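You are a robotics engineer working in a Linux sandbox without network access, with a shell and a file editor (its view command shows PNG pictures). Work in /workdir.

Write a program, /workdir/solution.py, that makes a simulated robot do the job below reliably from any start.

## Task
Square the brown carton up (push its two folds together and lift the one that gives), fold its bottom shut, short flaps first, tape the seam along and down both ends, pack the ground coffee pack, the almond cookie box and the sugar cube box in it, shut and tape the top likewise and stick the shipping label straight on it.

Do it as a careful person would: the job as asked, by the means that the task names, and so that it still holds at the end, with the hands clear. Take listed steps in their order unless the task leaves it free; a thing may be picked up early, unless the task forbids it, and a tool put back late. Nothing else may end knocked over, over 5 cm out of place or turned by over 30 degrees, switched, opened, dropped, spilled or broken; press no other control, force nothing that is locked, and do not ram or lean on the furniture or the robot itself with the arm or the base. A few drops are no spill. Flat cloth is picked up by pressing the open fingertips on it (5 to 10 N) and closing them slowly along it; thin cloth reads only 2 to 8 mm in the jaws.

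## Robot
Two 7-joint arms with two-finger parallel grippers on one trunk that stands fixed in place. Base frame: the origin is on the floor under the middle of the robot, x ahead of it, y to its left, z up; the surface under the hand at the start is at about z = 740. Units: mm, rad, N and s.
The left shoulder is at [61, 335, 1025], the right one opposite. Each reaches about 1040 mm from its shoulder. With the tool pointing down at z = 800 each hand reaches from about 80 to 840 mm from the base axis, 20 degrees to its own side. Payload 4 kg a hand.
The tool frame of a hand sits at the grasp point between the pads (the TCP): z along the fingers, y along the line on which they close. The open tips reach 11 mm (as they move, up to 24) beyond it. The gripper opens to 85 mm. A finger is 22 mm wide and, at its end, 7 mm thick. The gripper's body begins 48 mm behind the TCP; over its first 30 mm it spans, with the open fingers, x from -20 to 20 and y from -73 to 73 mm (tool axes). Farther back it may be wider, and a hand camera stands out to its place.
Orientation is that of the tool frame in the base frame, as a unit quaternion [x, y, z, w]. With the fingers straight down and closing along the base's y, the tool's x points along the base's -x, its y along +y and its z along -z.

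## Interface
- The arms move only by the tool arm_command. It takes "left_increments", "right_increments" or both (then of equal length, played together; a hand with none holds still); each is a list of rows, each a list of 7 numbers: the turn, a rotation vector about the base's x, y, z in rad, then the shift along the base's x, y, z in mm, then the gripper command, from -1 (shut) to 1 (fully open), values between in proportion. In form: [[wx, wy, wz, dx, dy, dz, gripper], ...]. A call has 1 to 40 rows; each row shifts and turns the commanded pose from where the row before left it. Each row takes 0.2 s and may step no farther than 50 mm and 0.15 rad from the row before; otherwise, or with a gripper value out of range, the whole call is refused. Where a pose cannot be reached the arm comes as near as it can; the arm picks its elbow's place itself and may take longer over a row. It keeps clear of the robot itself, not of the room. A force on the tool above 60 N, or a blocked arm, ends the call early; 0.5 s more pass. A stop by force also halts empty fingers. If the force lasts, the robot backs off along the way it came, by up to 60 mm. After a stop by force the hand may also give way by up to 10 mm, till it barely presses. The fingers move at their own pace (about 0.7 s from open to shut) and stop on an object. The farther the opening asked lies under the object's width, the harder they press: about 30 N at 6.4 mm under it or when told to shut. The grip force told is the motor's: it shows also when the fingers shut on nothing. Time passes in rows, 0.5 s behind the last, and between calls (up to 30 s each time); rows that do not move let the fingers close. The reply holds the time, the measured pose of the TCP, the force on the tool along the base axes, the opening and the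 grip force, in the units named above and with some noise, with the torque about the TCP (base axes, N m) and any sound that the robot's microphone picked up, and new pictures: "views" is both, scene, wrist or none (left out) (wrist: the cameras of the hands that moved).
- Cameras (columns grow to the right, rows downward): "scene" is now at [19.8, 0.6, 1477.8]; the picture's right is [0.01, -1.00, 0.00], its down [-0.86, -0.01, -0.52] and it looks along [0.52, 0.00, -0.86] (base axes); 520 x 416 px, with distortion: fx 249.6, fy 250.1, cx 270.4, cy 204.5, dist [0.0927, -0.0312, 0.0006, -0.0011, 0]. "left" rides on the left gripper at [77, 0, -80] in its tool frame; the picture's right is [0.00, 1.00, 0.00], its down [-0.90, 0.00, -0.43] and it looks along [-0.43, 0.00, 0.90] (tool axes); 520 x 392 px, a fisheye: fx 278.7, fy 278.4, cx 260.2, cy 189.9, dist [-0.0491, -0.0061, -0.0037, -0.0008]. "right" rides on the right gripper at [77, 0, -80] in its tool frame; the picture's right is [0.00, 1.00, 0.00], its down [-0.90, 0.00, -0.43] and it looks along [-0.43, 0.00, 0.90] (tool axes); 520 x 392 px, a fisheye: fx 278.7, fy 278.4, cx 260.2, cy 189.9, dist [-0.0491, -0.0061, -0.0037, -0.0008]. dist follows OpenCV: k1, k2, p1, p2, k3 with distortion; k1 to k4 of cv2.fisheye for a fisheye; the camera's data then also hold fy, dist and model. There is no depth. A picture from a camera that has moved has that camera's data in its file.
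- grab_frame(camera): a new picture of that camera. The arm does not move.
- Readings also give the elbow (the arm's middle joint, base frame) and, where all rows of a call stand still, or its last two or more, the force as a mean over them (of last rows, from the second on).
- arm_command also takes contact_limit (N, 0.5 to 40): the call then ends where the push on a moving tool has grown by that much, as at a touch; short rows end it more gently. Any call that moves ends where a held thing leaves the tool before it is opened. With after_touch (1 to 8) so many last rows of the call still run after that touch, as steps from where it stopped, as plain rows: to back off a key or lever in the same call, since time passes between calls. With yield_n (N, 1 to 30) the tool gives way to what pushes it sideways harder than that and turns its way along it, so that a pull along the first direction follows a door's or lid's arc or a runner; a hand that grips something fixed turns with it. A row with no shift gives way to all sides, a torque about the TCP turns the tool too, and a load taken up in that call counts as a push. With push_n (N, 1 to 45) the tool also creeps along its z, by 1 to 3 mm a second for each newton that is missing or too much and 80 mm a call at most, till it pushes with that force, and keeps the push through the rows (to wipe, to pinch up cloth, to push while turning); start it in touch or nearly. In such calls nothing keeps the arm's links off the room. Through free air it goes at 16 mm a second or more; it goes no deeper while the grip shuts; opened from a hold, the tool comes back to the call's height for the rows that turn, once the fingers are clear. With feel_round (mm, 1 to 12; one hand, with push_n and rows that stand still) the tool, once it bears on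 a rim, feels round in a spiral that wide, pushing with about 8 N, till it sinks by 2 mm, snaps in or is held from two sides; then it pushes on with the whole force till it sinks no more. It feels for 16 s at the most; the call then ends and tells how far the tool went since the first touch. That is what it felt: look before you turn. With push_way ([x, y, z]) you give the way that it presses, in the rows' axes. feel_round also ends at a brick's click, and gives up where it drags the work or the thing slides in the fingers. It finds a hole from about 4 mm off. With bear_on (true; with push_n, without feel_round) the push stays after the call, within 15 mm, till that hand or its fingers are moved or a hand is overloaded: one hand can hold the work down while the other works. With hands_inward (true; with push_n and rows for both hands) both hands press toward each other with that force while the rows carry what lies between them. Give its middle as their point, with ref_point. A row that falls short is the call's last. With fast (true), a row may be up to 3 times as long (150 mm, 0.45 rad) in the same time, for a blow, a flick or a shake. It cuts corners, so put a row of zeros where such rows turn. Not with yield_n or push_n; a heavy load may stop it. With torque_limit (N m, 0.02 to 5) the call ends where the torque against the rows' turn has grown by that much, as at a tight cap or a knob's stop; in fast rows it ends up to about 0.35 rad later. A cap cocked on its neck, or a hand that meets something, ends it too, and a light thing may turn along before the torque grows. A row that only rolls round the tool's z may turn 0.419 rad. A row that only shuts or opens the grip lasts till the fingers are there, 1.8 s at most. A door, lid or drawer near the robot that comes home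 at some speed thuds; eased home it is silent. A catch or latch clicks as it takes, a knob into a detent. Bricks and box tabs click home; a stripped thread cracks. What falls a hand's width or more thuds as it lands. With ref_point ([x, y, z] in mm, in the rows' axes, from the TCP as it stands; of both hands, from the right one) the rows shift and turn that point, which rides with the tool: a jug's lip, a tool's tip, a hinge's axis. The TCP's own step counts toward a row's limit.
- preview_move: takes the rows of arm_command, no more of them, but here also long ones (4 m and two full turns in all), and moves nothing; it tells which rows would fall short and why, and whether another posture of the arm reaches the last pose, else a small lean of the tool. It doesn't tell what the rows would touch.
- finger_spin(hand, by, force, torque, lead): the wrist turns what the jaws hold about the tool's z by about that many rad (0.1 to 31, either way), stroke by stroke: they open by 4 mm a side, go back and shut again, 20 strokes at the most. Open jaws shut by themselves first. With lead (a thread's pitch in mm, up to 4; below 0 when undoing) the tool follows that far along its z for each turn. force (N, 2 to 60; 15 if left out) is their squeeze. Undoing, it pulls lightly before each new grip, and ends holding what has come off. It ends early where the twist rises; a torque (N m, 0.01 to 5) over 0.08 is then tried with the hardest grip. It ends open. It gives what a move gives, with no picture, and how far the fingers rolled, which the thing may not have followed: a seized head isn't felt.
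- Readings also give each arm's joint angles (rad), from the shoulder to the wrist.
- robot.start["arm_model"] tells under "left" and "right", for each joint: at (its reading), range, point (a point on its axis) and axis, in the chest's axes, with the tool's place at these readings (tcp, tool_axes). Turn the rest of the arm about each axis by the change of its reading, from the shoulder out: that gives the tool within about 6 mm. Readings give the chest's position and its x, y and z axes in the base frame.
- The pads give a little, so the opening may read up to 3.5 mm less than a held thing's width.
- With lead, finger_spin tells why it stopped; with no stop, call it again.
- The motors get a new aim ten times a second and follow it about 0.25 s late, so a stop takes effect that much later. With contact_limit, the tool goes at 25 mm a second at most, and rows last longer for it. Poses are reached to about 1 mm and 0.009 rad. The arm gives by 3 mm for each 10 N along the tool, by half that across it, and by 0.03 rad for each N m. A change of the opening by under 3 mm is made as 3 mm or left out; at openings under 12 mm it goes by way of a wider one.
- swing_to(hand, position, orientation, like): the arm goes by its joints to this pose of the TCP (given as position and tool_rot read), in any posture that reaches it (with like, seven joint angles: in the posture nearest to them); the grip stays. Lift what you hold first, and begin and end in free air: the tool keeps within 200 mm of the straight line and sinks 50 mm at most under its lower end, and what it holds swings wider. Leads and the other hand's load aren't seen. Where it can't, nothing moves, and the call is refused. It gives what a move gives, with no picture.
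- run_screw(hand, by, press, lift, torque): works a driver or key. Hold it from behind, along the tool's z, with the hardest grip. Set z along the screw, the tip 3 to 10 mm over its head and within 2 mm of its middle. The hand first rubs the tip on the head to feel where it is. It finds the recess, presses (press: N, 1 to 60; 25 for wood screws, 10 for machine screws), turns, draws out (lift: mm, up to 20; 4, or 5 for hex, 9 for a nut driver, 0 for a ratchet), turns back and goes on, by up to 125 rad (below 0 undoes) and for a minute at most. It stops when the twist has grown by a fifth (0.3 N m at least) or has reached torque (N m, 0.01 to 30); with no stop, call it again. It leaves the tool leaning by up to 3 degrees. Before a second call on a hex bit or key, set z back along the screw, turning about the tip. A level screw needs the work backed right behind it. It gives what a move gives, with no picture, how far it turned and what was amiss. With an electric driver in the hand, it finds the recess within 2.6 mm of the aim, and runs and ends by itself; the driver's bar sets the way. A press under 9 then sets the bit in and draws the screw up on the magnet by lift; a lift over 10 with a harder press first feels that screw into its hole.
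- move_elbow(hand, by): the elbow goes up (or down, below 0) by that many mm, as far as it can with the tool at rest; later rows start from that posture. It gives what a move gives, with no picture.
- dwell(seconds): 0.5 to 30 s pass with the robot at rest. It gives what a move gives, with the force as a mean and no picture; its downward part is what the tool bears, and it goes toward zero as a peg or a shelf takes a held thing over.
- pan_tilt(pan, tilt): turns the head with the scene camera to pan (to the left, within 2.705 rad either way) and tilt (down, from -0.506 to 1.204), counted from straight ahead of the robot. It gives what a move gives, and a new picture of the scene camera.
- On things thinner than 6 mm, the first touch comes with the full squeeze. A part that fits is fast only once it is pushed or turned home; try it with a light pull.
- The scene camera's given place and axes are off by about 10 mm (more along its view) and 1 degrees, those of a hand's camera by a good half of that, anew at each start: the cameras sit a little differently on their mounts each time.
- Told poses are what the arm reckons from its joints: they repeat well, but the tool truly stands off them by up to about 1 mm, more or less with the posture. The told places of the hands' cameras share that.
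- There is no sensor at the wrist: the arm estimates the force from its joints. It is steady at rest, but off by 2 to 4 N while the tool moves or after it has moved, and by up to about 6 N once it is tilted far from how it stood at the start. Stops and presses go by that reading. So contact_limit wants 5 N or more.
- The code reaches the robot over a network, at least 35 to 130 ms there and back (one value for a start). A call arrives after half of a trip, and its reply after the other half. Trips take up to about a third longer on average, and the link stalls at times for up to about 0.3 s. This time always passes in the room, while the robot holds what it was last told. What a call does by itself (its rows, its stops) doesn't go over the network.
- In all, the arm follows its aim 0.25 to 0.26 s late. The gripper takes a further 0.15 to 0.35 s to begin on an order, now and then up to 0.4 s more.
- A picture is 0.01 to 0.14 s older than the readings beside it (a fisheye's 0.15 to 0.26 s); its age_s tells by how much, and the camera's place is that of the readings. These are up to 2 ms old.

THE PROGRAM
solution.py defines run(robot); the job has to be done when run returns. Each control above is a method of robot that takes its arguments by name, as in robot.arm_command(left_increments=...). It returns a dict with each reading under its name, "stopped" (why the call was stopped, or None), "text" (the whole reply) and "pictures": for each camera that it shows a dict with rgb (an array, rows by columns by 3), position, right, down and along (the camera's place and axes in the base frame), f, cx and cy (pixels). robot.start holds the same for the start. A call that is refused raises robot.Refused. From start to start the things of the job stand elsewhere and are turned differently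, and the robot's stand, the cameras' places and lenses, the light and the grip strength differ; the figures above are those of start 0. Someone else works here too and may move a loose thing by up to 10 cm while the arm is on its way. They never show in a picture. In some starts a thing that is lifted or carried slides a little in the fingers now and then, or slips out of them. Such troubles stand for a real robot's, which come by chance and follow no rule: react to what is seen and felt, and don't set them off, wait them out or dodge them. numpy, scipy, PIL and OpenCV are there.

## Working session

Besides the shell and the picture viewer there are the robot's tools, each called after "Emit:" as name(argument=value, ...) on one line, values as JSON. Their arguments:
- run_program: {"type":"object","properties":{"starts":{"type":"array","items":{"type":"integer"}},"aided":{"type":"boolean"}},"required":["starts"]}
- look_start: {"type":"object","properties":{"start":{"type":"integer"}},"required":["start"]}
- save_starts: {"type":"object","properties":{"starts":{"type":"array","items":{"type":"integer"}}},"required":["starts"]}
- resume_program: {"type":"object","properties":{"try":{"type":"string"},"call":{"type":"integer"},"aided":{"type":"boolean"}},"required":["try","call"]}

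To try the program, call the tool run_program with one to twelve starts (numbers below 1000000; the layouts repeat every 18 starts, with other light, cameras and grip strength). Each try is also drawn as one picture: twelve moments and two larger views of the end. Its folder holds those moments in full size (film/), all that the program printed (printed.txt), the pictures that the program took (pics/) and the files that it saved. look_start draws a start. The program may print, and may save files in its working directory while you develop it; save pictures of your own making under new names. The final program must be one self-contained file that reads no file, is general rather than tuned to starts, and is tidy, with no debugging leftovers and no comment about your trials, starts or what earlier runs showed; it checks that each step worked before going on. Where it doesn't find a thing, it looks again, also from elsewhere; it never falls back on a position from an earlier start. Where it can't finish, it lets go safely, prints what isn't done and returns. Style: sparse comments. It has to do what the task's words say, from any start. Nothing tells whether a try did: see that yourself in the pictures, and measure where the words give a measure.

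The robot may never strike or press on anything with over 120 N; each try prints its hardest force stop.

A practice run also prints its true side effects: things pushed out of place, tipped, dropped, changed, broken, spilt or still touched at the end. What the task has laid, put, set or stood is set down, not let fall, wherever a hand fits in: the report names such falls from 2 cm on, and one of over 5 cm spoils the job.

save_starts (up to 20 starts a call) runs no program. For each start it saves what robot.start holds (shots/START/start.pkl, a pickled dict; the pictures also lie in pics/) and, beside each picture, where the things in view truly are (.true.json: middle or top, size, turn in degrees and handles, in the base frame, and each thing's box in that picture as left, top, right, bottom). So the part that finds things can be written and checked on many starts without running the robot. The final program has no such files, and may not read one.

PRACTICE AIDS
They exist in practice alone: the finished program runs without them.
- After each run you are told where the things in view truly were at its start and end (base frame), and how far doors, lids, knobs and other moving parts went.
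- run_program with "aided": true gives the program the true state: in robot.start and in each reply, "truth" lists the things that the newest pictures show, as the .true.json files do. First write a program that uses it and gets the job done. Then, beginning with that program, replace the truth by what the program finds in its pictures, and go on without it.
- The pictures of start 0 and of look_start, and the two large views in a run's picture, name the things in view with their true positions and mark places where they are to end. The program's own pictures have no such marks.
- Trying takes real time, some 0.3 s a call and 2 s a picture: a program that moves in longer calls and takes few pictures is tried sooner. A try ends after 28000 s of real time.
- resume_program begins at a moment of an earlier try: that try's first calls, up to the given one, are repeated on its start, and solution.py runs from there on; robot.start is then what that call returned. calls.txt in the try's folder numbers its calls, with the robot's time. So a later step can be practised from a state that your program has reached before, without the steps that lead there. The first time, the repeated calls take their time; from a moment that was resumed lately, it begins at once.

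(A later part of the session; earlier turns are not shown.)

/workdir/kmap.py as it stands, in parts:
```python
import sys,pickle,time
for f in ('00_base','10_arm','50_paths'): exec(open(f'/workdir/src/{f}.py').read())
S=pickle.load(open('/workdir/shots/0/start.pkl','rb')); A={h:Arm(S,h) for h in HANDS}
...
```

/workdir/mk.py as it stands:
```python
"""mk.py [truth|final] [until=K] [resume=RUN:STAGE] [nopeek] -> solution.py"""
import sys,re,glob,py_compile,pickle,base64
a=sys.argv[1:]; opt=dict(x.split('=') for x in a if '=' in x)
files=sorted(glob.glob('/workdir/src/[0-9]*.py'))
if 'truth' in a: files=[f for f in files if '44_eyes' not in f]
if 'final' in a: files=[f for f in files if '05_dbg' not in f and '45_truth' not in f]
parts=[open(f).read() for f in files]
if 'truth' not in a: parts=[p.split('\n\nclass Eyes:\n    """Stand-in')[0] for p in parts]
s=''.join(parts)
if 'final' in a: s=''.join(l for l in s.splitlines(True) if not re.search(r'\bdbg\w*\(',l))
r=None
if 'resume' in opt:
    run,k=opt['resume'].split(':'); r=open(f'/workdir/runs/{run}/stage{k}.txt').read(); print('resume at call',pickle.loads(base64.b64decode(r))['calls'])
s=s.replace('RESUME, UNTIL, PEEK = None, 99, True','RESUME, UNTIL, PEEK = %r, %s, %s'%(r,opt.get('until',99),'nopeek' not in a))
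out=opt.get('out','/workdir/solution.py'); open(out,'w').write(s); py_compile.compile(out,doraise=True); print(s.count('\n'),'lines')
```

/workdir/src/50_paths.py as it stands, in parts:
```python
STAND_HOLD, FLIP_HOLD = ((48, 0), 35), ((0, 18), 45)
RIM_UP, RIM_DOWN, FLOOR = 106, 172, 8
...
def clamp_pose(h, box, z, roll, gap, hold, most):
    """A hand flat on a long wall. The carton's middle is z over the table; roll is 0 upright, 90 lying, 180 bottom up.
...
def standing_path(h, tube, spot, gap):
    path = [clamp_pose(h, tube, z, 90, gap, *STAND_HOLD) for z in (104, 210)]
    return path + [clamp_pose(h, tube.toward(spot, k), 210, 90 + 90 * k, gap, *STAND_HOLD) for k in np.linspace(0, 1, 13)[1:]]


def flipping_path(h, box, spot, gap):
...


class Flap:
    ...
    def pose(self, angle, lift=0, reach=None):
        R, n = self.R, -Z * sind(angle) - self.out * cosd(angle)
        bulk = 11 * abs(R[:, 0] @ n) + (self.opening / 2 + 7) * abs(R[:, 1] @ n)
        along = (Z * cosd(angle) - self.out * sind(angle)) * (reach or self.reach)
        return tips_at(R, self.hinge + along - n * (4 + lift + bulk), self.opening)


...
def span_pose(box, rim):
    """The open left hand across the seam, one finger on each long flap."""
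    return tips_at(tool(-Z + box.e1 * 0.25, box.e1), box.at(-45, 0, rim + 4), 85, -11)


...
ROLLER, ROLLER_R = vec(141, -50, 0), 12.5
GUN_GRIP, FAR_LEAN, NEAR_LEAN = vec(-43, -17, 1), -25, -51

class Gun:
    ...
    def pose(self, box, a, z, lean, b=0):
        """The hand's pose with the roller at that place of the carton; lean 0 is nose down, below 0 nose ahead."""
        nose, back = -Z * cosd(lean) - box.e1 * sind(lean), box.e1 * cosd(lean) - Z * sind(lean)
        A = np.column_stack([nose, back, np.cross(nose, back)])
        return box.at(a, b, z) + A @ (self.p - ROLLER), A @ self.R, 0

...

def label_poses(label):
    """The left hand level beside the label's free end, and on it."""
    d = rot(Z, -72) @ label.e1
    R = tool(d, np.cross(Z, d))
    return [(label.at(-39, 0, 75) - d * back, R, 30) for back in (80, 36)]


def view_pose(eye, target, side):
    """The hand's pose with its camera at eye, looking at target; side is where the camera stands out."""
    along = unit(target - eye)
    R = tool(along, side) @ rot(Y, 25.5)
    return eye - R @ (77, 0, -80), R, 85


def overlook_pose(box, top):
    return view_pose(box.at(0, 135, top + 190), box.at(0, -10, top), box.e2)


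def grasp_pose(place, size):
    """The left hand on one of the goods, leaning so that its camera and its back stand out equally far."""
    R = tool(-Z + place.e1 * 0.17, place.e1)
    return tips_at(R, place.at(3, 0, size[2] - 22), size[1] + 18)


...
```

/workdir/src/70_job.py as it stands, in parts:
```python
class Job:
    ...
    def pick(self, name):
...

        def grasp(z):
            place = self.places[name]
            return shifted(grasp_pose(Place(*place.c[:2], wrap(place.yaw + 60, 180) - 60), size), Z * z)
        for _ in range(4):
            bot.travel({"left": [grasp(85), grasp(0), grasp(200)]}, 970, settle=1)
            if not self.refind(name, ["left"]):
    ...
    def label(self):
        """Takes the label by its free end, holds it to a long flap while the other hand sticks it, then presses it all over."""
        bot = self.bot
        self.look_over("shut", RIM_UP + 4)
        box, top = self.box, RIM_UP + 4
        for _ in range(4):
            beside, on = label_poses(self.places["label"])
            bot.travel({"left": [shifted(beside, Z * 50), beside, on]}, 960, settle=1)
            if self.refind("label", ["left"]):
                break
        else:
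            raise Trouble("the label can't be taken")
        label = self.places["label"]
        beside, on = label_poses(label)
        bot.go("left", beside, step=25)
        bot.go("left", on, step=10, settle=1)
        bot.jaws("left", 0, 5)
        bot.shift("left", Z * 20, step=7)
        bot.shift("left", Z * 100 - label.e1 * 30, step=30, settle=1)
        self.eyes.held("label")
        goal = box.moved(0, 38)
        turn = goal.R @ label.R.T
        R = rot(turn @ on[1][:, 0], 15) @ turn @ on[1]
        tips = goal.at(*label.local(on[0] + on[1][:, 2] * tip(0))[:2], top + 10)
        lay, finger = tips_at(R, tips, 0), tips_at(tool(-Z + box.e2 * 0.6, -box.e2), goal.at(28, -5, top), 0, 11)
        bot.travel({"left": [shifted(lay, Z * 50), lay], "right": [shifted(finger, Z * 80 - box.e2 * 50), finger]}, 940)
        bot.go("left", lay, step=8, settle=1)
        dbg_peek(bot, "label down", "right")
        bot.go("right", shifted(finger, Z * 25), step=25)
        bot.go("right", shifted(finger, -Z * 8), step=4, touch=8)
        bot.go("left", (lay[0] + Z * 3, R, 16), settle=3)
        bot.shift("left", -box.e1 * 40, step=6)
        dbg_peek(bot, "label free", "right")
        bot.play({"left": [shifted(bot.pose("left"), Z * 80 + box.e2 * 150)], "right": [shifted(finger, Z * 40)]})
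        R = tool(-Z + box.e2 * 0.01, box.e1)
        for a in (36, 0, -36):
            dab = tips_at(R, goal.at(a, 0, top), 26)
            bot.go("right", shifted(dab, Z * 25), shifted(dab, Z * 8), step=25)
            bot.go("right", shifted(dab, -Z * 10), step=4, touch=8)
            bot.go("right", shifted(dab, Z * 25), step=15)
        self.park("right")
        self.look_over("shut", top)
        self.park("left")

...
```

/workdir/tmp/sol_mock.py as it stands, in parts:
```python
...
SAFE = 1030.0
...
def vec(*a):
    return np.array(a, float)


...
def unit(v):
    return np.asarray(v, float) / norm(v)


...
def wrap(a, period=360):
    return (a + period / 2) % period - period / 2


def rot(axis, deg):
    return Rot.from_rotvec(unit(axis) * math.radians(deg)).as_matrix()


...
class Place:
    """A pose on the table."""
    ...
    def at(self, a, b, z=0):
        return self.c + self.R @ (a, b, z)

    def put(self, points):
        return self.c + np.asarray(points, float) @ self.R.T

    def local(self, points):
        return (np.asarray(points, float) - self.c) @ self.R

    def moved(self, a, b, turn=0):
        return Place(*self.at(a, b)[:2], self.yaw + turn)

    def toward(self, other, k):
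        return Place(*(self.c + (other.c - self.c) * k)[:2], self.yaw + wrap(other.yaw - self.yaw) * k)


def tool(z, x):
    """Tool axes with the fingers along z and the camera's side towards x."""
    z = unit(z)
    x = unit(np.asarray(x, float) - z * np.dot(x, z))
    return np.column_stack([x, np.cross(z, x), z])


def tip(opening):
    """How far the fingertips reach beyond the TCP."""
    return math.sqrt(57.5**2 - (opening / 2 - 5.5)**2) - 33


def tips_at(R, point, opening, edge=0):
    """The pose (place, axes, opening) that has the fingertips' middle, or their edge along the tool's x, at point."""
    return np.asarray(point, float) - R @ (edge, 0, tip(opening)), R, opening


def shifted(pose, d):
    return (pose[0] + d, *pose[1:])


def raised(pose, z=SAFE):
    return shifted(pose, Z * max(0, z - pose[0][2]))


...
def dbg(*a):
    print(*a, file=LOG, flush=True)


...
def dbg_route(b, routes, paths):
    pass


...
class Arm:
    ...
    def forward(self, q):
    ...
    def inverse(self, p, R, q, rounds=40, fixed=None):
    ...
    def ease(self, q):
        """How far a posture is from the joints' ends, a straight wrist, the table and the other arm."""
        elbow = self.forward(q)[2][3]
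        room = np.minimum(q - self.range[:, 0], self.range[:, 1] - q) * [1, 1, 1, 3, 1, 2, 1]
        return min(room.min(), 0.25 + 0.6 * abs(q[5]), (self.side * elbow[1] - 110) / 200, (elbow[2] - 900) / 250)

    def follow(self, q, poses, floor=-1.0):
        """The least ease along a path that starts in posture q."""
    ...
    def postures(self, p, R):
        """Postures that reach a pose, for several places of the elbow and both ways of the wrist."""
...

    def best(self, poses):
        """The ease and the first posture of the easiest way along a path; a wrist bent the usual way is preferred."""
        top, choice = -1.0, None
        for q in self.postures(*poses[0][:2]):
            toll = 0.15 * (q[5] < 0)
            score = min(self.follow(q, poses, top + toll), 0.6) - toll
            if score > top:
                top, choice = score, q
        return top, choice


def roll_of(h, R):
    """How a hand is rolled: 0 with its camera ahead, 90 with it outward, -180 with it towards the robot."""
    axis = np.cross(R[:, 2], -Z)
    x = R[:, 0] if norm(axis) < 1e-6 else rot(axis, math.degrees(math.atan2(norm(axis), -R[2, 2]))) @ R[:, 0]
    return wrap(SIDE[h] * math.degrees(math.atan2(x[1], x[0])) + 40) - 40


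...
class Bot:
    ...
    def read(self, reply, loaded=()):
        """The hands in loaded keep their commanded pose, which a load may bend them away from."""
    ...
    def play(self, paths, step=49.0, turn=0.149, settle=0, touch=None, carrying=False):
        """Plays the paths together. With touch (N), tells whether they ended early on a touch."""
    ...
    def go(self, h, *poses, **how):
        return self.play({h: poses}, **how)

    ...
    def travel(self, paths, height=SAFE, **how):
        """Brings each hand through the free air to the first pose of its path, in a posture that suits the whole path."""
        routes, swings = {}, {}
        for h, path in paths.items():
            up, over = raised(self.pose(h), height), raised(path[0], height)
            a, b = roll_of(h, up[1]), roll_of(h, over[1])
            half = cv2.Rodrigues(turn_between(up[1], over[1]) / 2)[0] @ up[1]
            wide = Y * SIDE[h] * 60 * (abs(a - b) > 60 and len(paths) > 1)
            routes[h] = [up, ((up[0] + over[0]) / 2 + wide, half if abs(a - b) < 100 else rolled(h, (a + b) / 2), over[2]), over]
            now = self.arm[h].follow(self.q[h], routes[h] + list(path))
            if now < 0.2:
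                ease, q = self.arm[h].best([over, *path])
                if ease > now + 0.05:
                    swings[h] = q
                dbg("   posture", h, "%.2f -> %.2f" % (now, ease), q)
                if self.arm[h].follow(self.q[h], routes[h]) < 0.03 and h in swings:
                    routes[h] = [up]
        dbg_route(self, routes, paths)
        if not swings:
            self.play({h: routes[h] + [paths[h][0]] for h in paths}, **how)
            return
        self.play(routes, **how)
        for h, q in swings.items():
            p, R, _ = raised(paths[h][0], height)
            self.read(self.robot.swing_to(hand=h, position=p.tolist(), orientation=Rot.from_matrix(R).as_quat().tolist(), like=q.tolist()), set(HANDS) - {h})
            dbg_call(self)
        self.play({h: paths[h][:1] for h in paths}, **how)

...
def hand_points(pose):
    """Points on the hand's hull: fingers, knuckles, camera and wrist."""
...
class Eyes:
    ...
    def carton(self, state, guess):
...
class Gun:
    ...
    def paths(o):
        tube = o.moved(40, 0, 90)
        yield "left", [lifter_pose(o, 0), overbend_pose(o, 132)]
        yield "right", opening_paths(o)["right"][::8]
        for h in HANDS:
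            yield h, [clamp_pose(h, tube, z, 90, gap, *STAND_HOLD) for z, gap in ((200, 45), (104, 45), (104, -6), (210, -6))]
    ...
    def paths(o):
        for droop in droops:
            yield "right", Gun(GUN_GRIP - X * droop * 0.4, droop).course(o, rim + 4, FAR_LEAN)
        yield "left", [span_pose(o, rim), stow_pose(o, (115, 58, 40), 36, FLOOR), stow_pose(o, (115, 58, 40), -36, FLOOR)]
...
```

```bash
cd /workdir && sed -n '978p;982p;1044p;1046p;1050,1052p;1055p' tmp/sol_mock.py | cut -c1-170; python3 - <<'EOF'
p='/workdir/src/10_arm.py'; s=open(p).read()
s=s.replace('''        elbow = self.forward(q)[2][3]
''','''        tcp, _, (*_, elbow, _, _, _), _ = self.forward(q)
''').replace("(self.side * elbow[1] - 110) / 200","(self.side * elbow[1] - min(110, self.side * tcp[1] + 140)) / 200")
open(p,'w').write(s)
p='/workdir/src/50_paths.py'; s=open(p).read()
s=s.replace("tool(-Z + box.e1 * 0.25, box.e1), box.at(-45, 0, rim + 4), 85, -11)","tool(-Z + box.e1 * 0.35, box.e1), box.at(-65, 0, rim + 4), 85, -11)")
s=s.replace('''    path = [clamp_pose(h, box, z, 180, gap, *FLIP_HOLD) for z in (121, 195)]
    return path + [clamp_pose(h, box.toward(spot, k), 195, 180 - 180 * k, gap, *FLIP_HOLD) for k in np.linspace(0, 1, 25)[1:]]
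''','''    """The carton is turned over in the air before the robot, where both wrists have room."""
    air = Place(450, -130, 3)
    path = [clamp_pose(h, box, z, 180, gap, *FLIP_HOLD) for z in (121, 215)]
    for k in np.linspace(0, 1, 25)[1:]:
        there = min(1, 3.5 * k, 3.5 * (1 - k))
        path.append(clamp_pose(h, (box if k < 0.5 else spot).toward(air, there), 215 + 30 * there, 180 - 180 * k, gap, *FLIP_HOLD))
    return path
''')
s=s.replace("k), 210, 90 + 90 * k","k * k), 210, 90 + 90 * k")
open(p,'w').write(s)
p='/workdir/src/70_job.py'; s=open(p).read()
s=s.replace('''        def grasp(z):
            place = self.places[name]
            return shifted(grasp_pose(Place(*place.c[:2], wrap(place.yaw + 60, 180) - 60), size), Z * z)
        for _ in range(4):
''','''        def grasp(z, turn=0):
            return shifted(grasp_pose(self.places[name].moved(0, 0, turn), size), Z * z)

        def ease(turn):
            return min(0.3, bot.arm["left"].best([grasp(200, turn), grasp(0, turn)])[0]) - abs(roll_of("left", grasp(0, turn)[1]) + 50) / 1000
        for _ in range(4):
            self.places[name] = self.places[name].moved(0, 0, max((0, 180), key=ease))
''')
open(p,'w').write(s)
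EOF
python3 mk.py truth out=tmp/sol_mock.py && python3 mock.py 35 4 && grep -v "^        q\|^#\|roller" tmp/mock4/log.txt
```

```text
        bot.both(lambda h: [short[h].pose(a) for a in range(0, 121, 15)], step=14, settle=12)
        bot.play({"left": off["left"] + beside("left"), "right": off["right"] + [shifted(press, Z * 115), shifted(press, Z * 70)]}, step=40)
        roll((140, top + 20, FAR_LEAN), (138, top - 50, FAR_LEAN), step=30, settle=2)
        if not roll((128, top - 50, FAR_LEAN), (102, top - 50, FAR_LEAN), step=4, touch=6):
        roll((wall - 4, top - 50, FAR_LEAN), step=3, settle=3)
        roll((wall - 4, top, FAR_LEAN), step=6, settle=2)
        roll(*((wall - 10.5 + r * cosd(a), top + r * sind(a), FAR_LEAN) for a in (30, 60, 90)), (80, top + r, FAR_LEAN), step=4, settle=2)
        bot.go("left", shifted(bot.pose("left"), Z * 40), (side[0] + box.e2 * 60 - box.e1 * 60 + Z * 60, tool(-Z - box.e2 * 0.5, box.e1 + box.e2), 85), shifted(side, Z * 
1188 lines
start 4 t=557 calls=209 cpu=6 shut:983 hands 15.3; shut:987 hands 13.9; shut:990 hands 29.8; shut:993 hands 25.9; tape:1051 hands 8.4; tape:1055 hands 5.2; tape:1056 hands 9.2; tape:1060 hands 17.1; return_gun:1031 right swing -0.9; carry:939 elbow y -727.8; spread:962 left swing -4.4; pick:1093 left swing -1.4; pack:1119 left swing -3.4; pack:1112 left swing -3.1; pick:1097 left table 0.1; label:1128 left swing -4.5; label:1146 left swing -3.1; label:1154 left UNREACHABLE [4] -54.9; label:1154 left UNREACHABLE [4 6] -91.7; label:1162 left UNREACHABLE [4] -98.0; label:1162 left swing -1.6; label:1163 left swing -2.9
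== 0 finding the things  call 0 t=0 
   missing []
== 1 squaring the carton  call 9 t=11 
   try 406 -86 -84 cost 18 ease 0.60
   try 406 -86 -84 cost 1 ease 0.60
== 2 standing it bottom up  call 22 t=55 box 410 -127 6.0
   try 470 -210 19 cost 0 ease 0.39
   squeeze 11.9 at -6
== 3 folding the bottom  call 31 t=82 box 470 -210 19.0
== 4 taping the bottom  call 42 t=111 box 470 -210 19.0
   posture right 0.13 -> 0.60 [-1.24  0.39 -1.2   1.7   0.37  1.32  0.02]
== 5 turning the carton over  call 71 t=179 box 470 -210 19.0
   try 470 -210 23 cost 0 ease 0.60
   squeeze 11.3 at -6
== 6 opening the top  call 80 t=205 box 470 -210 22.9
   posture left -0.23 -> 0.49 [ 1.01  0.54  0.3   1.4  -0.38  0.9  -2.56]
== 7 packing  call 88 t=237 box 470 -210 22.9
   posture left 0.13 -> 0.54 [-0.14  0.42 -1.5   2.04  0.66  1.09 -1.45]
   posture left -1.00 -> 0.45 [ 0.48  0.9  -1.2   0.9  -2.28 -1.53 -0.14]
   posture left 0.13 -> 0.60 [ 0.67  0.94 -0.6   0.74  0.25  1.41  0.11]
   posture left 0.19 -> 0.45 [ 0.48  0.9  -1.2   0.9  -2.28 -1.53 -0.14]
   posture left 0.14 -> 0.60 [ 0.72  0.9  -0.6   0.86  0.64  1.32 -0.01]
   posture left -1.00 -> 0.45 [ 0.48  0.9  -1.2   0.9  -2.28 -1.53 -0.14]
== 8 folding the top  call 136 t=373 box 470 -210 22.9
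== 9 taping the top  call 147 t=406 box 470 -210 22.9
== 10 labelling  call 174 t=469 box 470 -210 22.9
   posture left -1.00 -> 0.50 [-0.93  1.09 -0.6   2.36 -1.59  1.04  1.78]
   posture left -1.00 -> 0.45 [ 0.65  0.86 -0.6   2.33 -0.3  -1.38 -1.12]
   posture left -1.00 -> 0.45 [ 0.46  0.91 -1.2   0.94 -2.27 -1.5  -0.16]
   posture left -1.00 -> 0.60 [-0.92 -0.07 -0.6   1.8  -0.04  1.4   0.32]
== 11 end  call 209 t=557 box 470 -210 22.9
```

```bash
cd /workdir && cat > tmp/t1.py <<'EOF'
import pickle
for f in ('00_base','10_arm','30_shapes','50_paths'): exec(open(f'/workdir/src/{f}.py').read())
from scipy.spatial import cKDTree
box=Place(0,0,0)
def near(a,b):
    A,B=hand_points(a),hand_points(b); d,i=cKDTree(A).query(B); k=d.argmin()
    return '%.0f L%s R%s'%(d[k],np.round((A[i[k]]-a[0])@a[1]),np.round((B[k]-b[0])@b[1]))
for droop in (0,35):
  g=Gun(GUN_GRIP-X*.4*droop,droop)
  for lean in (0,-10,-18,-25):
    print(droop,lean,[near(span_pose(box,172),g.pose(box,a,z,lean)) for a,z in ((112,126),(112,176),(85,183))])
EOF
python3 tmp/t1.py
```

```text
0 0 ['98 L[ 97.  22. -94.] R[-20.  61. -71.]', '100 L[ 97.  22. -94.] R[ 20.  61. -71.]', '82 L[ 97.  22. -94.] R[ 20.  61. -71.]']
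0 -10 ['69 L[ 97.  22. -94.] R[-20.  61. -71.]', '76 L[ 97.  22. -94.] R[ 20.  61. -71.]', '59 L[ 97.  22. -94.] R[ 20.  40. -36.]']
0 -18 ['43 L[ 97.  22. -94.] R[-20.  40. -36.]', '58 L[ 97.  22. -94.] R[ 20.  40. -36.]', '39 L[ 97.  22. -94.] R[ 20.  40. -36.]']
0 -25 ['23 L[ 97.  22. -94.] R[-20.  40. -36.]', '35 L[  97.   22. -134.] R[-20.  40. -36.]', '22 L[  97.   22. -134.] R[-20.  40. -36.]']
35 0 ['102 L[ 97.  22. -94.] R[ 20.  61. -71.]', '118 L[  97.   22. -134.] R[ 20.  61. -71.]', '98 L[  97.   22. -134.] R[ 20.  40. -36.]']
35 -10 ['62 L[  97.   22. -134.] R[-20.  61. -71.]', '85 L[  97.   22. -134.] R[ 20.  61. -71.]', '66 L[  97.   22. -134.] R[ 20.  40. -36.]']
35 -18 ['33 L[  97.   22. -134.] R[-20.  61. -71.]', '60 L[  97.   22. -134.] R[ 20.  40. -36.]', '41 L[  97.   22. -134.] R[ 20.  40. -36.]']
35 -25 ['22 L[  97.   22. -134.] R[-20.  40. -36.]', '38 L[  97.   22. -134.] R[ 20.  40. -36.]', '25 L[  97.   22. -134.] R[ 20.  40. -36.]']
```

```bash
cd /workdir && python3 - <<'EOF'
def sub(f,*pairs):
    p='/workdir/src/'+f; s=open(p).read()
    for a,b in zip(pairs[::2],pairs[1::2]):
        assert a in s,(f,a)
        s=s.replace(a,b)
    open(p,'w').write(s)
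open('/workdir/ed.py','w').write('''def sub(f,*pairs):
    p='/workdir/src/'+f; s=open(p).read()
    for a,b in zip(pairs[::2],pairs[1::2]):
        assert a in s,(f,a)
        s=s.replace(a,b)
    open(p,'w').write(s)
''')
sub('10_arm.py','''    def best(self, poses):
        """The ease and the first posture of the easiest way along a path; a wrist bent the usual way is preferred."""
        top, choice = -1.0, None
        for q in self.postures(*poses[0][:2]):
            toll = 0.15 * (q[5] < 0)
            score = min(self.follow(q, poses, top + toll), 0.6) - toll
            if score > top:
                top, choice = score, q
        return top, choice
''','''    def best(self, poses, near=None):
        """The ease and the first posture of the easiest way along a path, with a usual wrist and a posture like near preferred."""
        top, choice = -1.0, None
        for q in self.postures(*poses[0][:2]):
            share = (0.3 if q[5] < 0 else 1) * (1 if near is None else 1 - 0.06 * np.abs(q - near).max())
            ease = min(self.follow(q, poses, top / share if top > 0 else top), 0.5)
            score = ease * share if ease > 0 else ease
            if score > top:
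                top, choice = score, q
        return top, choice
''')
sub('50_paths.py','FAR_LEAN, NEAR_LEAN = vec(-43, -17, 1), -25, -51','FAR_LEAN, NEAR_LEAN = vec(-43, -17, 1), -22, -51',
'''def view_pose(eye, target, side):
    """The hand's pose with its camera at eye, looking at target; side is where the camera stands out."""
    along = unit(target - eye)
    R = tool(along, side) @ rot(Y, 25.5)
    return eye - R @ (77, 0, -80), R, 85


def overlook_pose(box, top):
    return view_pose(box.at(0, 135, top + 190), box.at(0, -10, top), box.e2)
''','''def overlook_pose(box, top):
    """The hand's camera straight over the carton."""
    R = tool(-Z + box.e1 * 0.2, box.e1)
    return box.at(25, 0, top + 235) - R @ (77, 0, -80), R, 85
''',
"    return tips_at(R, place.at(3, 0, size[2] - 22), size[1] + 18)","    return (*tips_at(R, place.at(3, 0, size[2] - 22), size[1])[:2], size[1] + 18)")
sub('20_bot.py','''            if now < 0.2:
                ease, q = self.arm[h].best([over, *path])
                if ease > now + 0.05:
                    swings[h] = q
                dbg("   posture", h, "%.2f -> %.2f" % (now, ease), q)
                if self.arm[h].follow(self.q[h], routes[h]) < 0.03 and h in swings:
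                    routes[h] = [up]
''','''            if now < 0.15:
                ease, q = self.arm[h].best([over, *path], self.q[h])
                dbg("   posture", h, "%.2f -> %.2f" % (now, ease), q)
                if ease > now + 0.03:
                    if self.arm[h].follow(self.q[h], routes[h]) < 0.03 or q[5] * self.q[h][5] < 0:
                        routes[h], over = [raised(up, SAFE + 60)], raised(over, SAFE + 60)
                    swings[h] = (*over[:2], self.arm[h].inverse(*over[:2], q)[0])
''','''        for h, q in swings.items():
            p, R, _ = raised(paths[h][0], height)
''','''        for h, (p, R, q) in swings.items():
''',"        dbg_route(self, routes, paths)\n","")
sub('70_job.py','''            beside, on = label_poses(self.places["label"])
            bot.travel({"left": [shifted(beside, Z * 50), beside, on]}, 960, settle=1)
''','''            beside, on, lay = label_poses(self.places["label"], goal, top)
            bot.travel({"left": [shifted(beside, Z * 50), beside, on, shifted(on, Z * 120), shifted(lay, Z * 70), shifted(lay, -box.e1 * 40)]}, 960, settle=1)
''','''        box, top = self.box, RIM_UP + 4
''','''        box, goal, top = self.box, self.box.moved(0, 38), RIM_UP + 4
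''','''        label = self.places["label"]
        beside, on = label_poses(label)
''','''        label = self.places["label"]
        beside, on, lay = label_poses(label, goal, top)
''','''        goal = box.moved(0, 38)
        turn = goal.R @ label.R.T
        R = rot(turn @ on[1][:, 0], 15) @ turn @ on[1]
        tips = goal.at(*label.local(on[0] + on[1][:, 2] * tip(0))[:2], top + 10)
        lay, finger = tips_at(R, tips, 0), tips_at(tool(-Z + box.e2 * 0.6, -box.e2), goal.at(28, -5, top), 0, 11)
        bot.travel({"left": [shifted(lay, Z * 50), lay], "right": [shifted(finger, Z * 80 - box.e2 * 50), finger]}, 940)
''','''        bot.go("left", shifted(lay, Z * 70), shifted(lay, Z * 35), step=35)
        finger = tips_at(tool(-Z + box.e2 * 0.6, -box.e2), goal.at(28, -5, top), 0, 11)
        bot.travel({"right": [shifted(finger, Z * 80 - box.e2 * 50), finger]}, 960)
''',"(lay[0] + Z * 3, R, 16)","(lay[0] + Z * 3, lay[1], 16)",
'''        bot.play({"left": [shifted(bot.pose("left"), Z * 80 + box.e2 * 150)], "right": [shifted(finger, Z * 40)]})
        R = tool(-Z + box.e2 * 0.01, box.e1)
''','''        aside = (box.at(0, 260, top + 150), tool(-Z + lay[1][:, 2], lay[1][:, 0]), 16)
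        bot.play({"left": [shifted(bot.pose("left"), Z * 40 + box.e2 * 20), aside], "right": [shifted(finger, Z * 40)]})
        R = tool(-Z, box.e1)
''')
sub('50_paths.py','''def label_poses(label):
    """The left hand level beside the label's free end, and on it."""
    d = rot(Z, -72) @ label.e1
    R = tool(d, np.cross(Z, d))
    return [(label.at(-39, 0, 75) - d * back, R, 30) for back in (80, 36)]
''','''def label_poses(label, goal, top):
    """The left hand level beside the label's free end, on it, and holding it just over the goal."""
    d = rot(Z, -72) @ X
    R, corner = tool(d, np.cross(Z, d)), -39 * X - 12 * d
    take = [(label.put(corner + Z * 75 - d * back), label.R @ R, 30) for back in (68, 24)]
    return *take, tips_at(goal.R @ R @ rot(X, 15), goal.put(corner + Z * (top + 10)), 0)
''')
EOF
python3 -c "
for f in ('00_base','50_paths'): exec(open(f'/workdir/src/{f}.py').read())
print(label_poses(Place(0,0,0),Place(0,0,0),110)[2][1][:,2])"
python3 mk.py truth out=tmp/sol_mock.py && (python3 mock.py 35 0 2 4 6 8 10 12 14 16 > tmp/k1 2>&1 & python3 mock.py 0 1 3 5 7 9 11 13 15 17 > tmp/k2 2>&1; wait); cat tmp/k1 tmp/k2 | sed -E 's/(shut|tape):[0-9]+ hands [0-9.]+;? ?//g' | cut -c1-700
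```

```text
[ 0.2984875  -0.91865005 -0.25881905]
1181 lines
start 0 t=578 calls=210 cpu=7 carry:923 left swing -3.3; stand:946 left UNREACHABLE [4 6] -97.7; stand:946 left UNREACHABLE [4] -218.4; shut:976 left UNREACHABLE [4] -219.2; shut:976 left swing -4.2; shut:992 left UNREACHABLE [7] -0.5; shut:993 left UNREACHABLE [7] -0.6; shut:995 left UNREACHABLE [7] -0.6; tape:1055 left UNREACHABLE [7] -0.5; flip:949 left swing -3.9; flip:949 left UNREACHABLE [4] -3.7; carry:923 left UNREACHABLE [4 6] -27.0; carry:923 left UNREACHABLE [4] -55.0; spread:957 left swing -2.9; spread:963 left UNREACHABLE [4 6] -43.2; pick:1088 left UNREACHABLE [4 6] -173.6; pick:1088 left swing -3.0; pack:1114 left UNREACHABLE [4] -19.3; pack:1114 left UNREACHABLE [4 6] -54.0; 
start 2 t=566 calls=208 cpu=7 survey:830 left swing -2.7; slide:868 left swing -1.1; square:904 right tape gun -1.9; carry:934 left limit [4] 0.0; carry:934 left UNREACHABLE [4] -1.5; carry:938 left UNREACHABLE [4] -1.7; carry:938 left limit [4] 0.0; stand:946 left swing -2.7; shut:976 arms 93.5; shut:976 left swing -3.8; shut:992 left limit [7] 0.0; shut:992 left UNREACHABLE [7] -0.0; shut:992 left UNREACHABLE [6 7] -39.5; shut:993 left UNREACHABLE [6 7] -25.6; shut:995 left UNREACHABLE [6 7] -8.2; shut:995 left UNREACHABLE [7] -0.3; tape:1055 left UNREACHABLE [6 7] -4.1; flip:949 left swing -3.5; carry:923 left swing -1.2; spread:957 left swing -4.6; spread:963 left swing -4.1; pick:1088 l
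start 4 t=564 calls=212 cpu=7 carry:923 left swing -3.3; stand:946 left UNREACHABLE [4 6] -251.8; stand:946 left UNREACHABLE [4 6 7] -319.6; shut:976 left UNREACHABLE [4 6] -218.7; shut:976 arms 92.9; shut:976 left swing -3.7; shut:992 left UNREACHABLE [7] -0.6; shut:993 left UNREACHABLE [7] -0.7; shut:995 left UNREACHABLE [7] -0.7; tape:1055 left UNREACHABLE [7] -0.6; return_gun:1026 right swing -0.0; flip:949 left swing -3.9; flip:949 left UNREACHABLE [4] -4.0; carry:923 left UNREACHABLE [4 6] -27.0; carry:923 left UNREACHABLE [4] -54.8; spread:957 left swing -2.9; spread:963 left UNREACHABLE [4 6] -43.5; pick:1088 left UNREACHABLE [4 6] -146.0; pick:1088 left swing -3.5; pack:1114 left UN
Stopped: the flat carton can't be taken by its folds. Not done: squaring the carton, standing it bottom up, folding the bottom, taping the bottom, turning the carton over, opening the top, packing, folding the top, taping the top, labelling.
start 6 t=85 calls=41 cpu=11 survey:830 right swing -3.0; survey:843 left UNREACHABLE [4 6] -199.5; survey:843 left UNREACHABLE [4] -88.5; slide:868 left UNREACHABLE [4] -255.0; slide:868 left swing -3.1
start 8 t=542 calls=205 cpu=8 survey:843 left UNREACHABLE [4 6] -164.2; survey:843 left UNREACHABLE [4] -208.8; survey:843 left swing -2.7; slide:868 left UNREACHABLE [4 6] -337.8; slide:868 left UNREACHABLE [4] -230.5; slide:871 left UNREACHABLE [4] -210.3; slide:872 left UNREACHABLE [4] -191.6; slide:873 left UNREACHABLE [4] -188.5; slide:873 left limit [6] 0.0; slide:873 left UNREACHABLE [6] -1.0; slide:873 left almond cookie box -4.9; slide:874 left limit [6] 0.0; slide:874 left almond cookie box 2.3; square:893 left limit [6] 0.0; square:893 left UNREACHABLE [6] -3.3; square:904 elbow y -727.9; square:906 left UNREACHABLE [4] -126.7; square:908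 left UNREACHABLE [4] -108.6; square:908 le
start 10 t=559 calls=208 cpu=7 square:904 right tape gun -4.5; stand:946 left UNREACHABLE [4] -192.3; shut:976 left UNREACHABLE [4] -220.6; shut:976 left UNREACHABLE [3 4] -211.8; shut:976 left swing -4.1; shut:992 left UNREACHABLE [7] -0.6; shut:993 left UNREACHABLE [7] -0.7; shut:995 left UNREACHABLE [7] -0.6; tape:1043 right swing -0.3; tape:1055 left UNREACHABLE [7] -0.6; flip:949 left swing -3.9; flip:949 left UNREACHABLE [4] -5.3; carry:923 left UNREACHABLE [4 6] -26.3; carry:923 left UNREACHABLE [4] -55.3; carry:923 left swing -3.3; spread:957 left swing -2.9; spread:963 left UNREACHABLE [4 6] -30.8; pick:1088 left UNREACHABLE [4 6] -139.3; pick:1088 left swing -2.7; pack:1114 left UN
start 12 t=551 calls=211 cpu=9 survey:830 right swing -3.0; slide:868 left UNREACHABLE [4 6] -179.6; slide:868 left UNREACHABLE [4] -217.9; slide:871 left UNREACHABLE [4] -143.0; slide:872 left UNREACHABLE [4] -118.9; slide:873 left UNREACHABLE [4] -115.1; slide:874 left limit [6] 0.0; slide:874 left UNREACHABLE [6] -2.3; square:893 left UNREACHABLE [6] -21.8; square:893 left UNREACHABLE [4] -45.0; square:893 left limit [6] 0.0; square:893 right swing -0.9; square:904 left UNREACHABLE [4] -38.0; square:904 right tape gun 3.1; square:906 left UNREACHABLE [4] -232.8; square:908 left UNREACHABLE [4] -217.5; square:908 left UNREACHABLE [6] -11.1; stand:942 left limit [6] 0.0; stand:942 left UNRE
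start 14 t=568 calls=208 cpu=7 carry:923 left swing -3.3; stand:946 left UNREACHABLE [4 6] -112.4; stand:946 left UNREACHABLE [4] -52.3; shut:976 left UNREACHABLE [4] -168.5; shut:976 left swing -4.2; shut:992 left UNREACHABLE [7] -0.6; shut:993 left UNREACHABLE [7] -0.7; shut:995 left UNREACHABLE [7] -0.6; tape:1055 left UNREACHABLE [7] -0.6; flip:949 left swing -3.9; flip:949 left limit [4] 0.0; carry:923 left UNREACHABLE [4] -55.9; carry:923 left UNREACHABLE [4 6] -15.5; spread:957 left swing -2.9; spread:963 left UNREACHABLE [4 6] -42.4; pick:1088 left UNREACHABLE [4 6] -151.3; pick:1088 left swing -3.0; pack:1114 left UNREACHABLE [4] -44.7; pack:1114 left UNREACHABLE [4 6] -52.7; shut:9
start 16 t=554 calls=209 cpu=9 survey:830 right swing -2.8; square:904 elbow y -745.1; square:906 left UNREACHABLE [4] -42.7; square:906 left UNREACHABLE [4 6] -177.4; square:908 left UNREACHABLE [4 6] -131.6; square:908 left UNREACHABLE [4] -55.7; carry:923 elbow y -733.9; carry:923 left swing -3.3; carry:923 right swing -0.4; stand:946 left UNREACHABLE [4 6] -100.7; stand:946 left UNREACHABLE [4] -131.4; shut:976 left UNREACHABLE [4] -150.8; shut:976 left swing -4.2; tape:1043 right swing -0.2; flip:949 left UNREACHABLE [4 6] -79.2; carry:923 left UNREACHABLE [4] -96.8; spread:957 left swing -2.9; spread:963 left UNREACHABLE [4 6] -66.6; spread:963 left UNREACHABLE [4] -20.6; pick:1088 lef
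start 1 t=554 calls=213 cpu=8 survey:830 right swing -2.7; slide:868 left UNREACHABLE [4 6] -129.3; slide:873 left UNREACHABLE [4] -82.5; slide:874 left UNREACHABLE [4] -137.4; square:893 left UNREACHABLE [4] -266.5; square:893 left UNREACHABLE [6] -27.6; square:904 left UNREACHABLE [4] -152.7; square:904 right UNREACHABLE [6] -17.2; square:906 left UNREACHABLE [4] -294.1; square:908 left UNREACHABLE [4] -281.9; stand:942 left UNREACHABLE [4] -209.6; carry:923 left UNREACHABLE [4] -210.1; carry:923 right UNREACHABLE [4 6] -201.0; carry:923 left swing -3.3; carry:923 right swing -2.1; carry:924 left label 2.0; stand:946 left UNREACHABLE [4 6] -87.4; stand:946 left UNREACHABLE [4] -70.8; shut:
start 3 t=566 calls=212 cpu=7 square:893 right swing -3.3; square:904 elbow y -732.2; carry:924 elbow y -733.8; carry:927 elbow y -739.8; carry:934 elbow y -739.8; stand:946 left UNREACHABLE [4] -238.1; shut:976 left UNREACHABLE [4] -261.1; shut:976 left swing -4.0; shut:992 left UNREACHABLE [7] -0.7; shut:993 left UNREACHABLE [7] -1.0; shut:995 left UNREACHABLE [7] -0.9; tape:1043 right swing -1.7; tape:1055 left UNREACHABLE [7] -0.8; tape:1060 elbow y -749.7; tape:1063 elbow y -749.2; tape:1064 elbow y -748.7; tape:1065 elbow y -748.3; tape:1068 elbow y -749.7; tape:1071 elbow y -749.9; tape:1073 elbow y -748.9; return_gun:1026 elbow y -732.4; return_gun:1026 right swing -1.4; flip:949 lef
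start 5 t=537 calls=214 cpu=9 slide:868 left UNREACHABLE [4 6] -144.9; slide:868 left UNREACHABLE [4] -55.7; slide:874 left UNREACHABLE [4] -26.8; square:893 left UNREACHABLE [4] -210.1; square:893 left UNREACHABLE [6] -28.0; square:893 left limit [6] 0.0; square:893 right swing -0.2; square:904 left UNREACHABLE [4] -135.8; square:904 right tape gun -1.9; square:904 right limit [6] 0.0; square:906 left UNREACHABLE [4] -276.8; square:908 left UNREACHABLE [4] -264.7; stand:942 left UNREACHABLE [4] -184.4; carry:923 left UNREACHABLE [4] -184.8; carry:923 right UNREACHABLE [4 6] -165.7; carry:923 left swing -2.4; carry:923 right swing -1.8; stand:946 left UNREACHABLE [4 6] -68.7; stand:946 left 
start 7 t=547 calls=208 cpu=7 survey:830 right swing -2.9; square:904 elbow y -750.4; carry:923 elbow y -746.2; carry:923 left swing -3.3; carry:924 elbow y -749.7; carry:927 elbow y -749.1; carry:934 elbow y -748.3; stand:946 left UNREACHABLE [4 6] -74.9; stand:946 left UNREACHABLE [4] -77.9; shut:976 left UNREACHABLE [4] -120.6; shut:976 left swing -4.2; shut:992 left UNREACHABLE [7] -0.6; shut:993 left UNREACHABLE [7] -0.7; shut:995 left UNREACHABLE [7] -0.6; tape:1043 right swing -1.6; tape:1055 left UNREACHABLE [7] -0.6; tape:1060 elbow y -748.2; tape:1063 elbow y -749.6; tape:1064 elbow y -749.7; tape:1065 elbow y -749.4; tape:1068 elbow y -748.5; tape:1071 elbow y -748.4; tape:1073 el
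start 9 t=505 calls=204 cpu=6 slide:868 left UNREACHABLE [4 6] -205.1; slide:868 left UNREACHABLE [4] -46.9; slide:868 left limit [4] 0.0; square:893 left UNREACHABLE [4 6] -24.4; square:893 left swing -3.0; carry:923 left swing -1.5; stand:946 left UNREACHABLE [4] -83.2; stand:946 left UNREACHABLE [4 6] -83.8; shut:976 left UNREACHABLE [4] -120.4; shut:976 left swing -2.1; tape:1043 right swing -1.5; tape:1060 elbow y -733.6; tape:1063 elbow y -736.8; tape:1064 elbow y -736.9; tape:1065 elbow y -736.7; tape:1068 elbow y -735.1; tape:1071 elbow y -733.5; tape:1073 elbow y -735.6; return_gun:1026 right swing -1.0; flip:949 left swing -0.1; carry:923 right swing -0.5; spread:957 left swing -3.
start 11 t=534 calls=208 cpu=8 slide:868 left UNREACHABLE [4 6] -64.8; square:893 left UNREACHABLE [4] -36.3; square:893 left UNREACHABLE [4 6] -134.8; square:893 left limit [4] 0.0; square:904 left UNREACHABLE [4] -98.1; square:906 left UNREACHABLE [4] -241.9; square:908 left UNREACHABLE [4] -229.8; stand:942 left UNREACHABLE [4] -136.3; carry:923 left UNREACHABLE [4] -136.8; carry:923 right limit [6] 0.0; carry:923 left swing -3.3; carry:923 right swing -1.2; stand:946 left UNREACHABLE [4 6] -61.4; stand:946 left UNREACHABLE [4] -82.8; shut:976 left UNREACHABLE [4] -118.0; shut:976 left swing -4.2; shut:992 left UNREACHABLE [7] -0.6; shut:993 left UNREACHABLE [7] -0.7; shut:995 left UNREAC
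start 13 t=505 calls=197 cpu=5 carry:923 elbow y -744.4; carry:923 right swing -0.7; carry:924 left label 2.0; stand:946 left UNREACHABLE [4 6] -142.7; shut:976 left UNREACHABLE [4 6] -40.5; shut:976 left UNREACHABLE [4] -117.6; shut:976 left swing -4.2; shut:992 left UNREACHABLE [7] -0.6; shut:993 left UNREACHABLE [7] -0.7; shut:995 left UNREACHABLE [7] -0.6; tape:1043 right swing -1.6; tape:1055 left UNREACHABLE [7] -0.6; tape:1060 elbow y -748.3; tape:1063 elbow y -749.7; tape:1064 elbow y -749.7; tape:1065 elbow y -749.4; tape:1068 elbow y -748.6; tape:1071 elbow y -748.4; tape:1073 elbow y -747.7; return_gun:1026 elbow y -720.2; return_gun:1026 right swing -1.1; flip:949 left swing -3.9
start 15 t=538 calls=208 cpu=7 survey:843 left UNREACHABLE [4 6] -62.8; slide:868 left UNREACHABLE [4 6] -98.3; slide:868 left UNREACHABLE [4] -120.2; slide:868 left swing -2.9; square:897 right tape gun 4.0; square:904 right tape gun 3.2; square:904 elbow y -725.2; carry:923 left swing -3.3; carry:923 right swing -0.5; stand:946 left UNREACHABLE [4 6] -119.7; stand:946 left UNREACHABLE [4] -45.1; shut:976 left UNREACHABLE [4] -115.5; shut:976 left swing -4.2; shut:992 left UNREACHABLE [7] -0.6; shut:993 left UNREACHABLE [7] -0.7; shut:995 left UNREACHABLE [7] -0.6; tape:1043 right swing -1.6; tape:1055 left UNREACHABLE [7] -0.6; tape:1060 elbow y -748.3; tape:1063 elbow y -749.7; tape:1064 
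start 17 t=549 calls=216 cpu=8 survey:830 right swing -2.8; square:904 elbow y -742.6; square:906 left UNREACHABLE [4] -27.3; square:906 left UNREACHABLE [4 6] -166.2; square:908 left UNREACHABLE [4] -73.4; stand:942 left swing -1.1; carry:923 elbow y -733.2; carry:923 left swing -2.0; carry:923 right swing -0.6; stand:946 left UNREACHABLE [4 6] -101.5; stand:946 left UNREACHABLE [4] -44.6; shut:976 left UNREACHABLE [4] -109.3; shut:976 left swing -4.2; shut:992 left UNREACHABLE [7] -0.5; shut:993 left UNREACHABLE [7] -0.6; shut:995 left UNREACHABLE [7] -0.6; tape:1043 right swing -1.8; tape:1055 left UNREACHABLE [7] -0.6; tape:1060 elbow y -748.7; tape:1063 elbow y -749.9; tape:1064 elbow y
```

```bash
cd /workdir && grep -v "roller" tmp/mock4/log.txt | sed -n '/^== 2/,/^== 3/p' | cut -c1-130 | head -40
```

```text
== 2 standing it bottom up  call 22 t=55 box 410 -127 6.0
#23 stand:942 t=59 |l 375,-130,1089 F0,0,0 w85 |r 442,-433,955 F0,0,0 w50 heard=rip snap
        q 0.83,0.59,-0.50,0.99,0.46,1.57,-1.34 e220,163,1377 g0 | -1.23,0.96,-1.09,1.49,0.08,1.42,1.89 e167,-656,1269 g0
   try 470 -210 19 cost 0 ease 0.39
   posture left -0.14 -> 0.21 [-0.19  0.75 -0.3   2.33 -1.7   1.36  1.51]
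#24 carry:923 t=62 |l 396,11,1030 F0,0,0 w60 |r 424,-264,1030 F0,0,0 w60 heard=rip snap
        q -0.77,1.61,-1.57,2.31,-0.39,-0.08,0.42 e353,632,1013 g0 | -1.02,1.02,-0.76,1.78,-0.70,1.45,0.80 e241,-636,1249 g0
#25 carry:923 t=68 |l 396,11,1030 F0,0,0 w60 |r 424,-264,1030 F0,0,0 w60
        q -0.19,0.75,-0.30,2.33,-1.70,1.36,1.51 e338,388,1335 g0 | -1.02,1.02,-0.76,1.78,-0.70,1.45,0.80 e241,-636,1249 g0
#26 carry:923 t=69 |l 396,11,952 F0,0,0 w60 |r 424,-264,952 F0,0,0 w60 heard=rip snap
        q -0.16,1.00,-0.26,2.30,-1.69,1.37,1.74 e407,392,1255 g0 | -0.98,1.18,-0.69,1.76,-0.63,1.38,0.90 e269,-656,1190 g0
#27 carry:924 t=70 |l 398,-12,892 F0,0,0 w60 |r 422,-241,892 F0,0,0 w60 heard=rip snap
        q -0.10,1.18,-0.26,2.23,-1.74,1.37,1.86 e446,373,1186 g0 | -0.94,1.30,-0.66,1.76,-0.60,1.28,0.99 e295,-660,1140 g0
#28 carry:927 t=73 |l 401,-40,892 F0,12,0 w60 |r 419,-213,892 F0,-12,0 w60 heard=rip snap
        q -0.04,1.19,-0.30,2.21,-1.82,1.35,1.86 e449,351,1184 g0 | -0.91,1.31,-0.68,1.82,-0.63,1.20,1.01 e305,-653,1137 g0
   squeeze 11.9 at -6
#29 carry:934 t=79 |l 486,-109,886 F0,12,0 w60 |r 545,-279,886 F0,-12,0 w60 heard=rip snap
        q 0.01,0.86,-0.77,2.01,-2.70,0.30,0.41 e376,333,1302 g0 | -0.47,1.01,-0.29,1.25,-0.52,1.51,-0.81 e375,-495,1250 g0
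#30 carry:935 t=80 |l 486,-109,873 F0,12,0 w60 |r 545,-279,873 F0,-12,0 w60 heard=rip snap
        q 0.03,0.89,-0.75,2.01,-2.70,0.33,0.43 e384,329,1294 g0 | -0.47,1.03,-0.29,1.25,-0.52,1.49,-0.79 e379,-497,1242 g0
#31 carry:937 t=81 |l 482,-96,873 F0,0,0 w60 |r 549,-293,873 F0,0,0 w60 heard=rip snap
        q -0.01,0.88,-0.76,2.05,-2.69,0.34,0.43 e382,340,1296 g0 | -0.48,1.05,-0.29,1.21,-0.51,1.53,-0.79 e380,-502,1237 g0
#32 carry:938 t=83 |l 465,-47,1004 F0,0,0 w60 |r 566,-342,1004 F0,0,0 w60 heard=rip snap
        q -0.41,0.69,-1.21,2.05,-2.63,-0.02,0.30 e298,443,1353 g0 | -0.52,0.96,-0.29,0.93,-0.53,1.86,-0.97 e355,-505,1268 g0
   posture left -1.00 -> -1.00 None
#33 stand:946 t=87 |l 437,-221,1122 F0,0,0 w85 |r 566,-342,1004 F0,0,0 w60 heard=rip snap
        q 1.40,1.43,-0.64,0.03,-1.84,-2.04,2.76 e139,-79,1087 g0 | -0.52,0.96,-0.29,0.93,-0.53,1.86,-0.97 e355,-505,1268 g0
== 3 folding the bottom  call 33 t=87 box 470 -210 19.0
```

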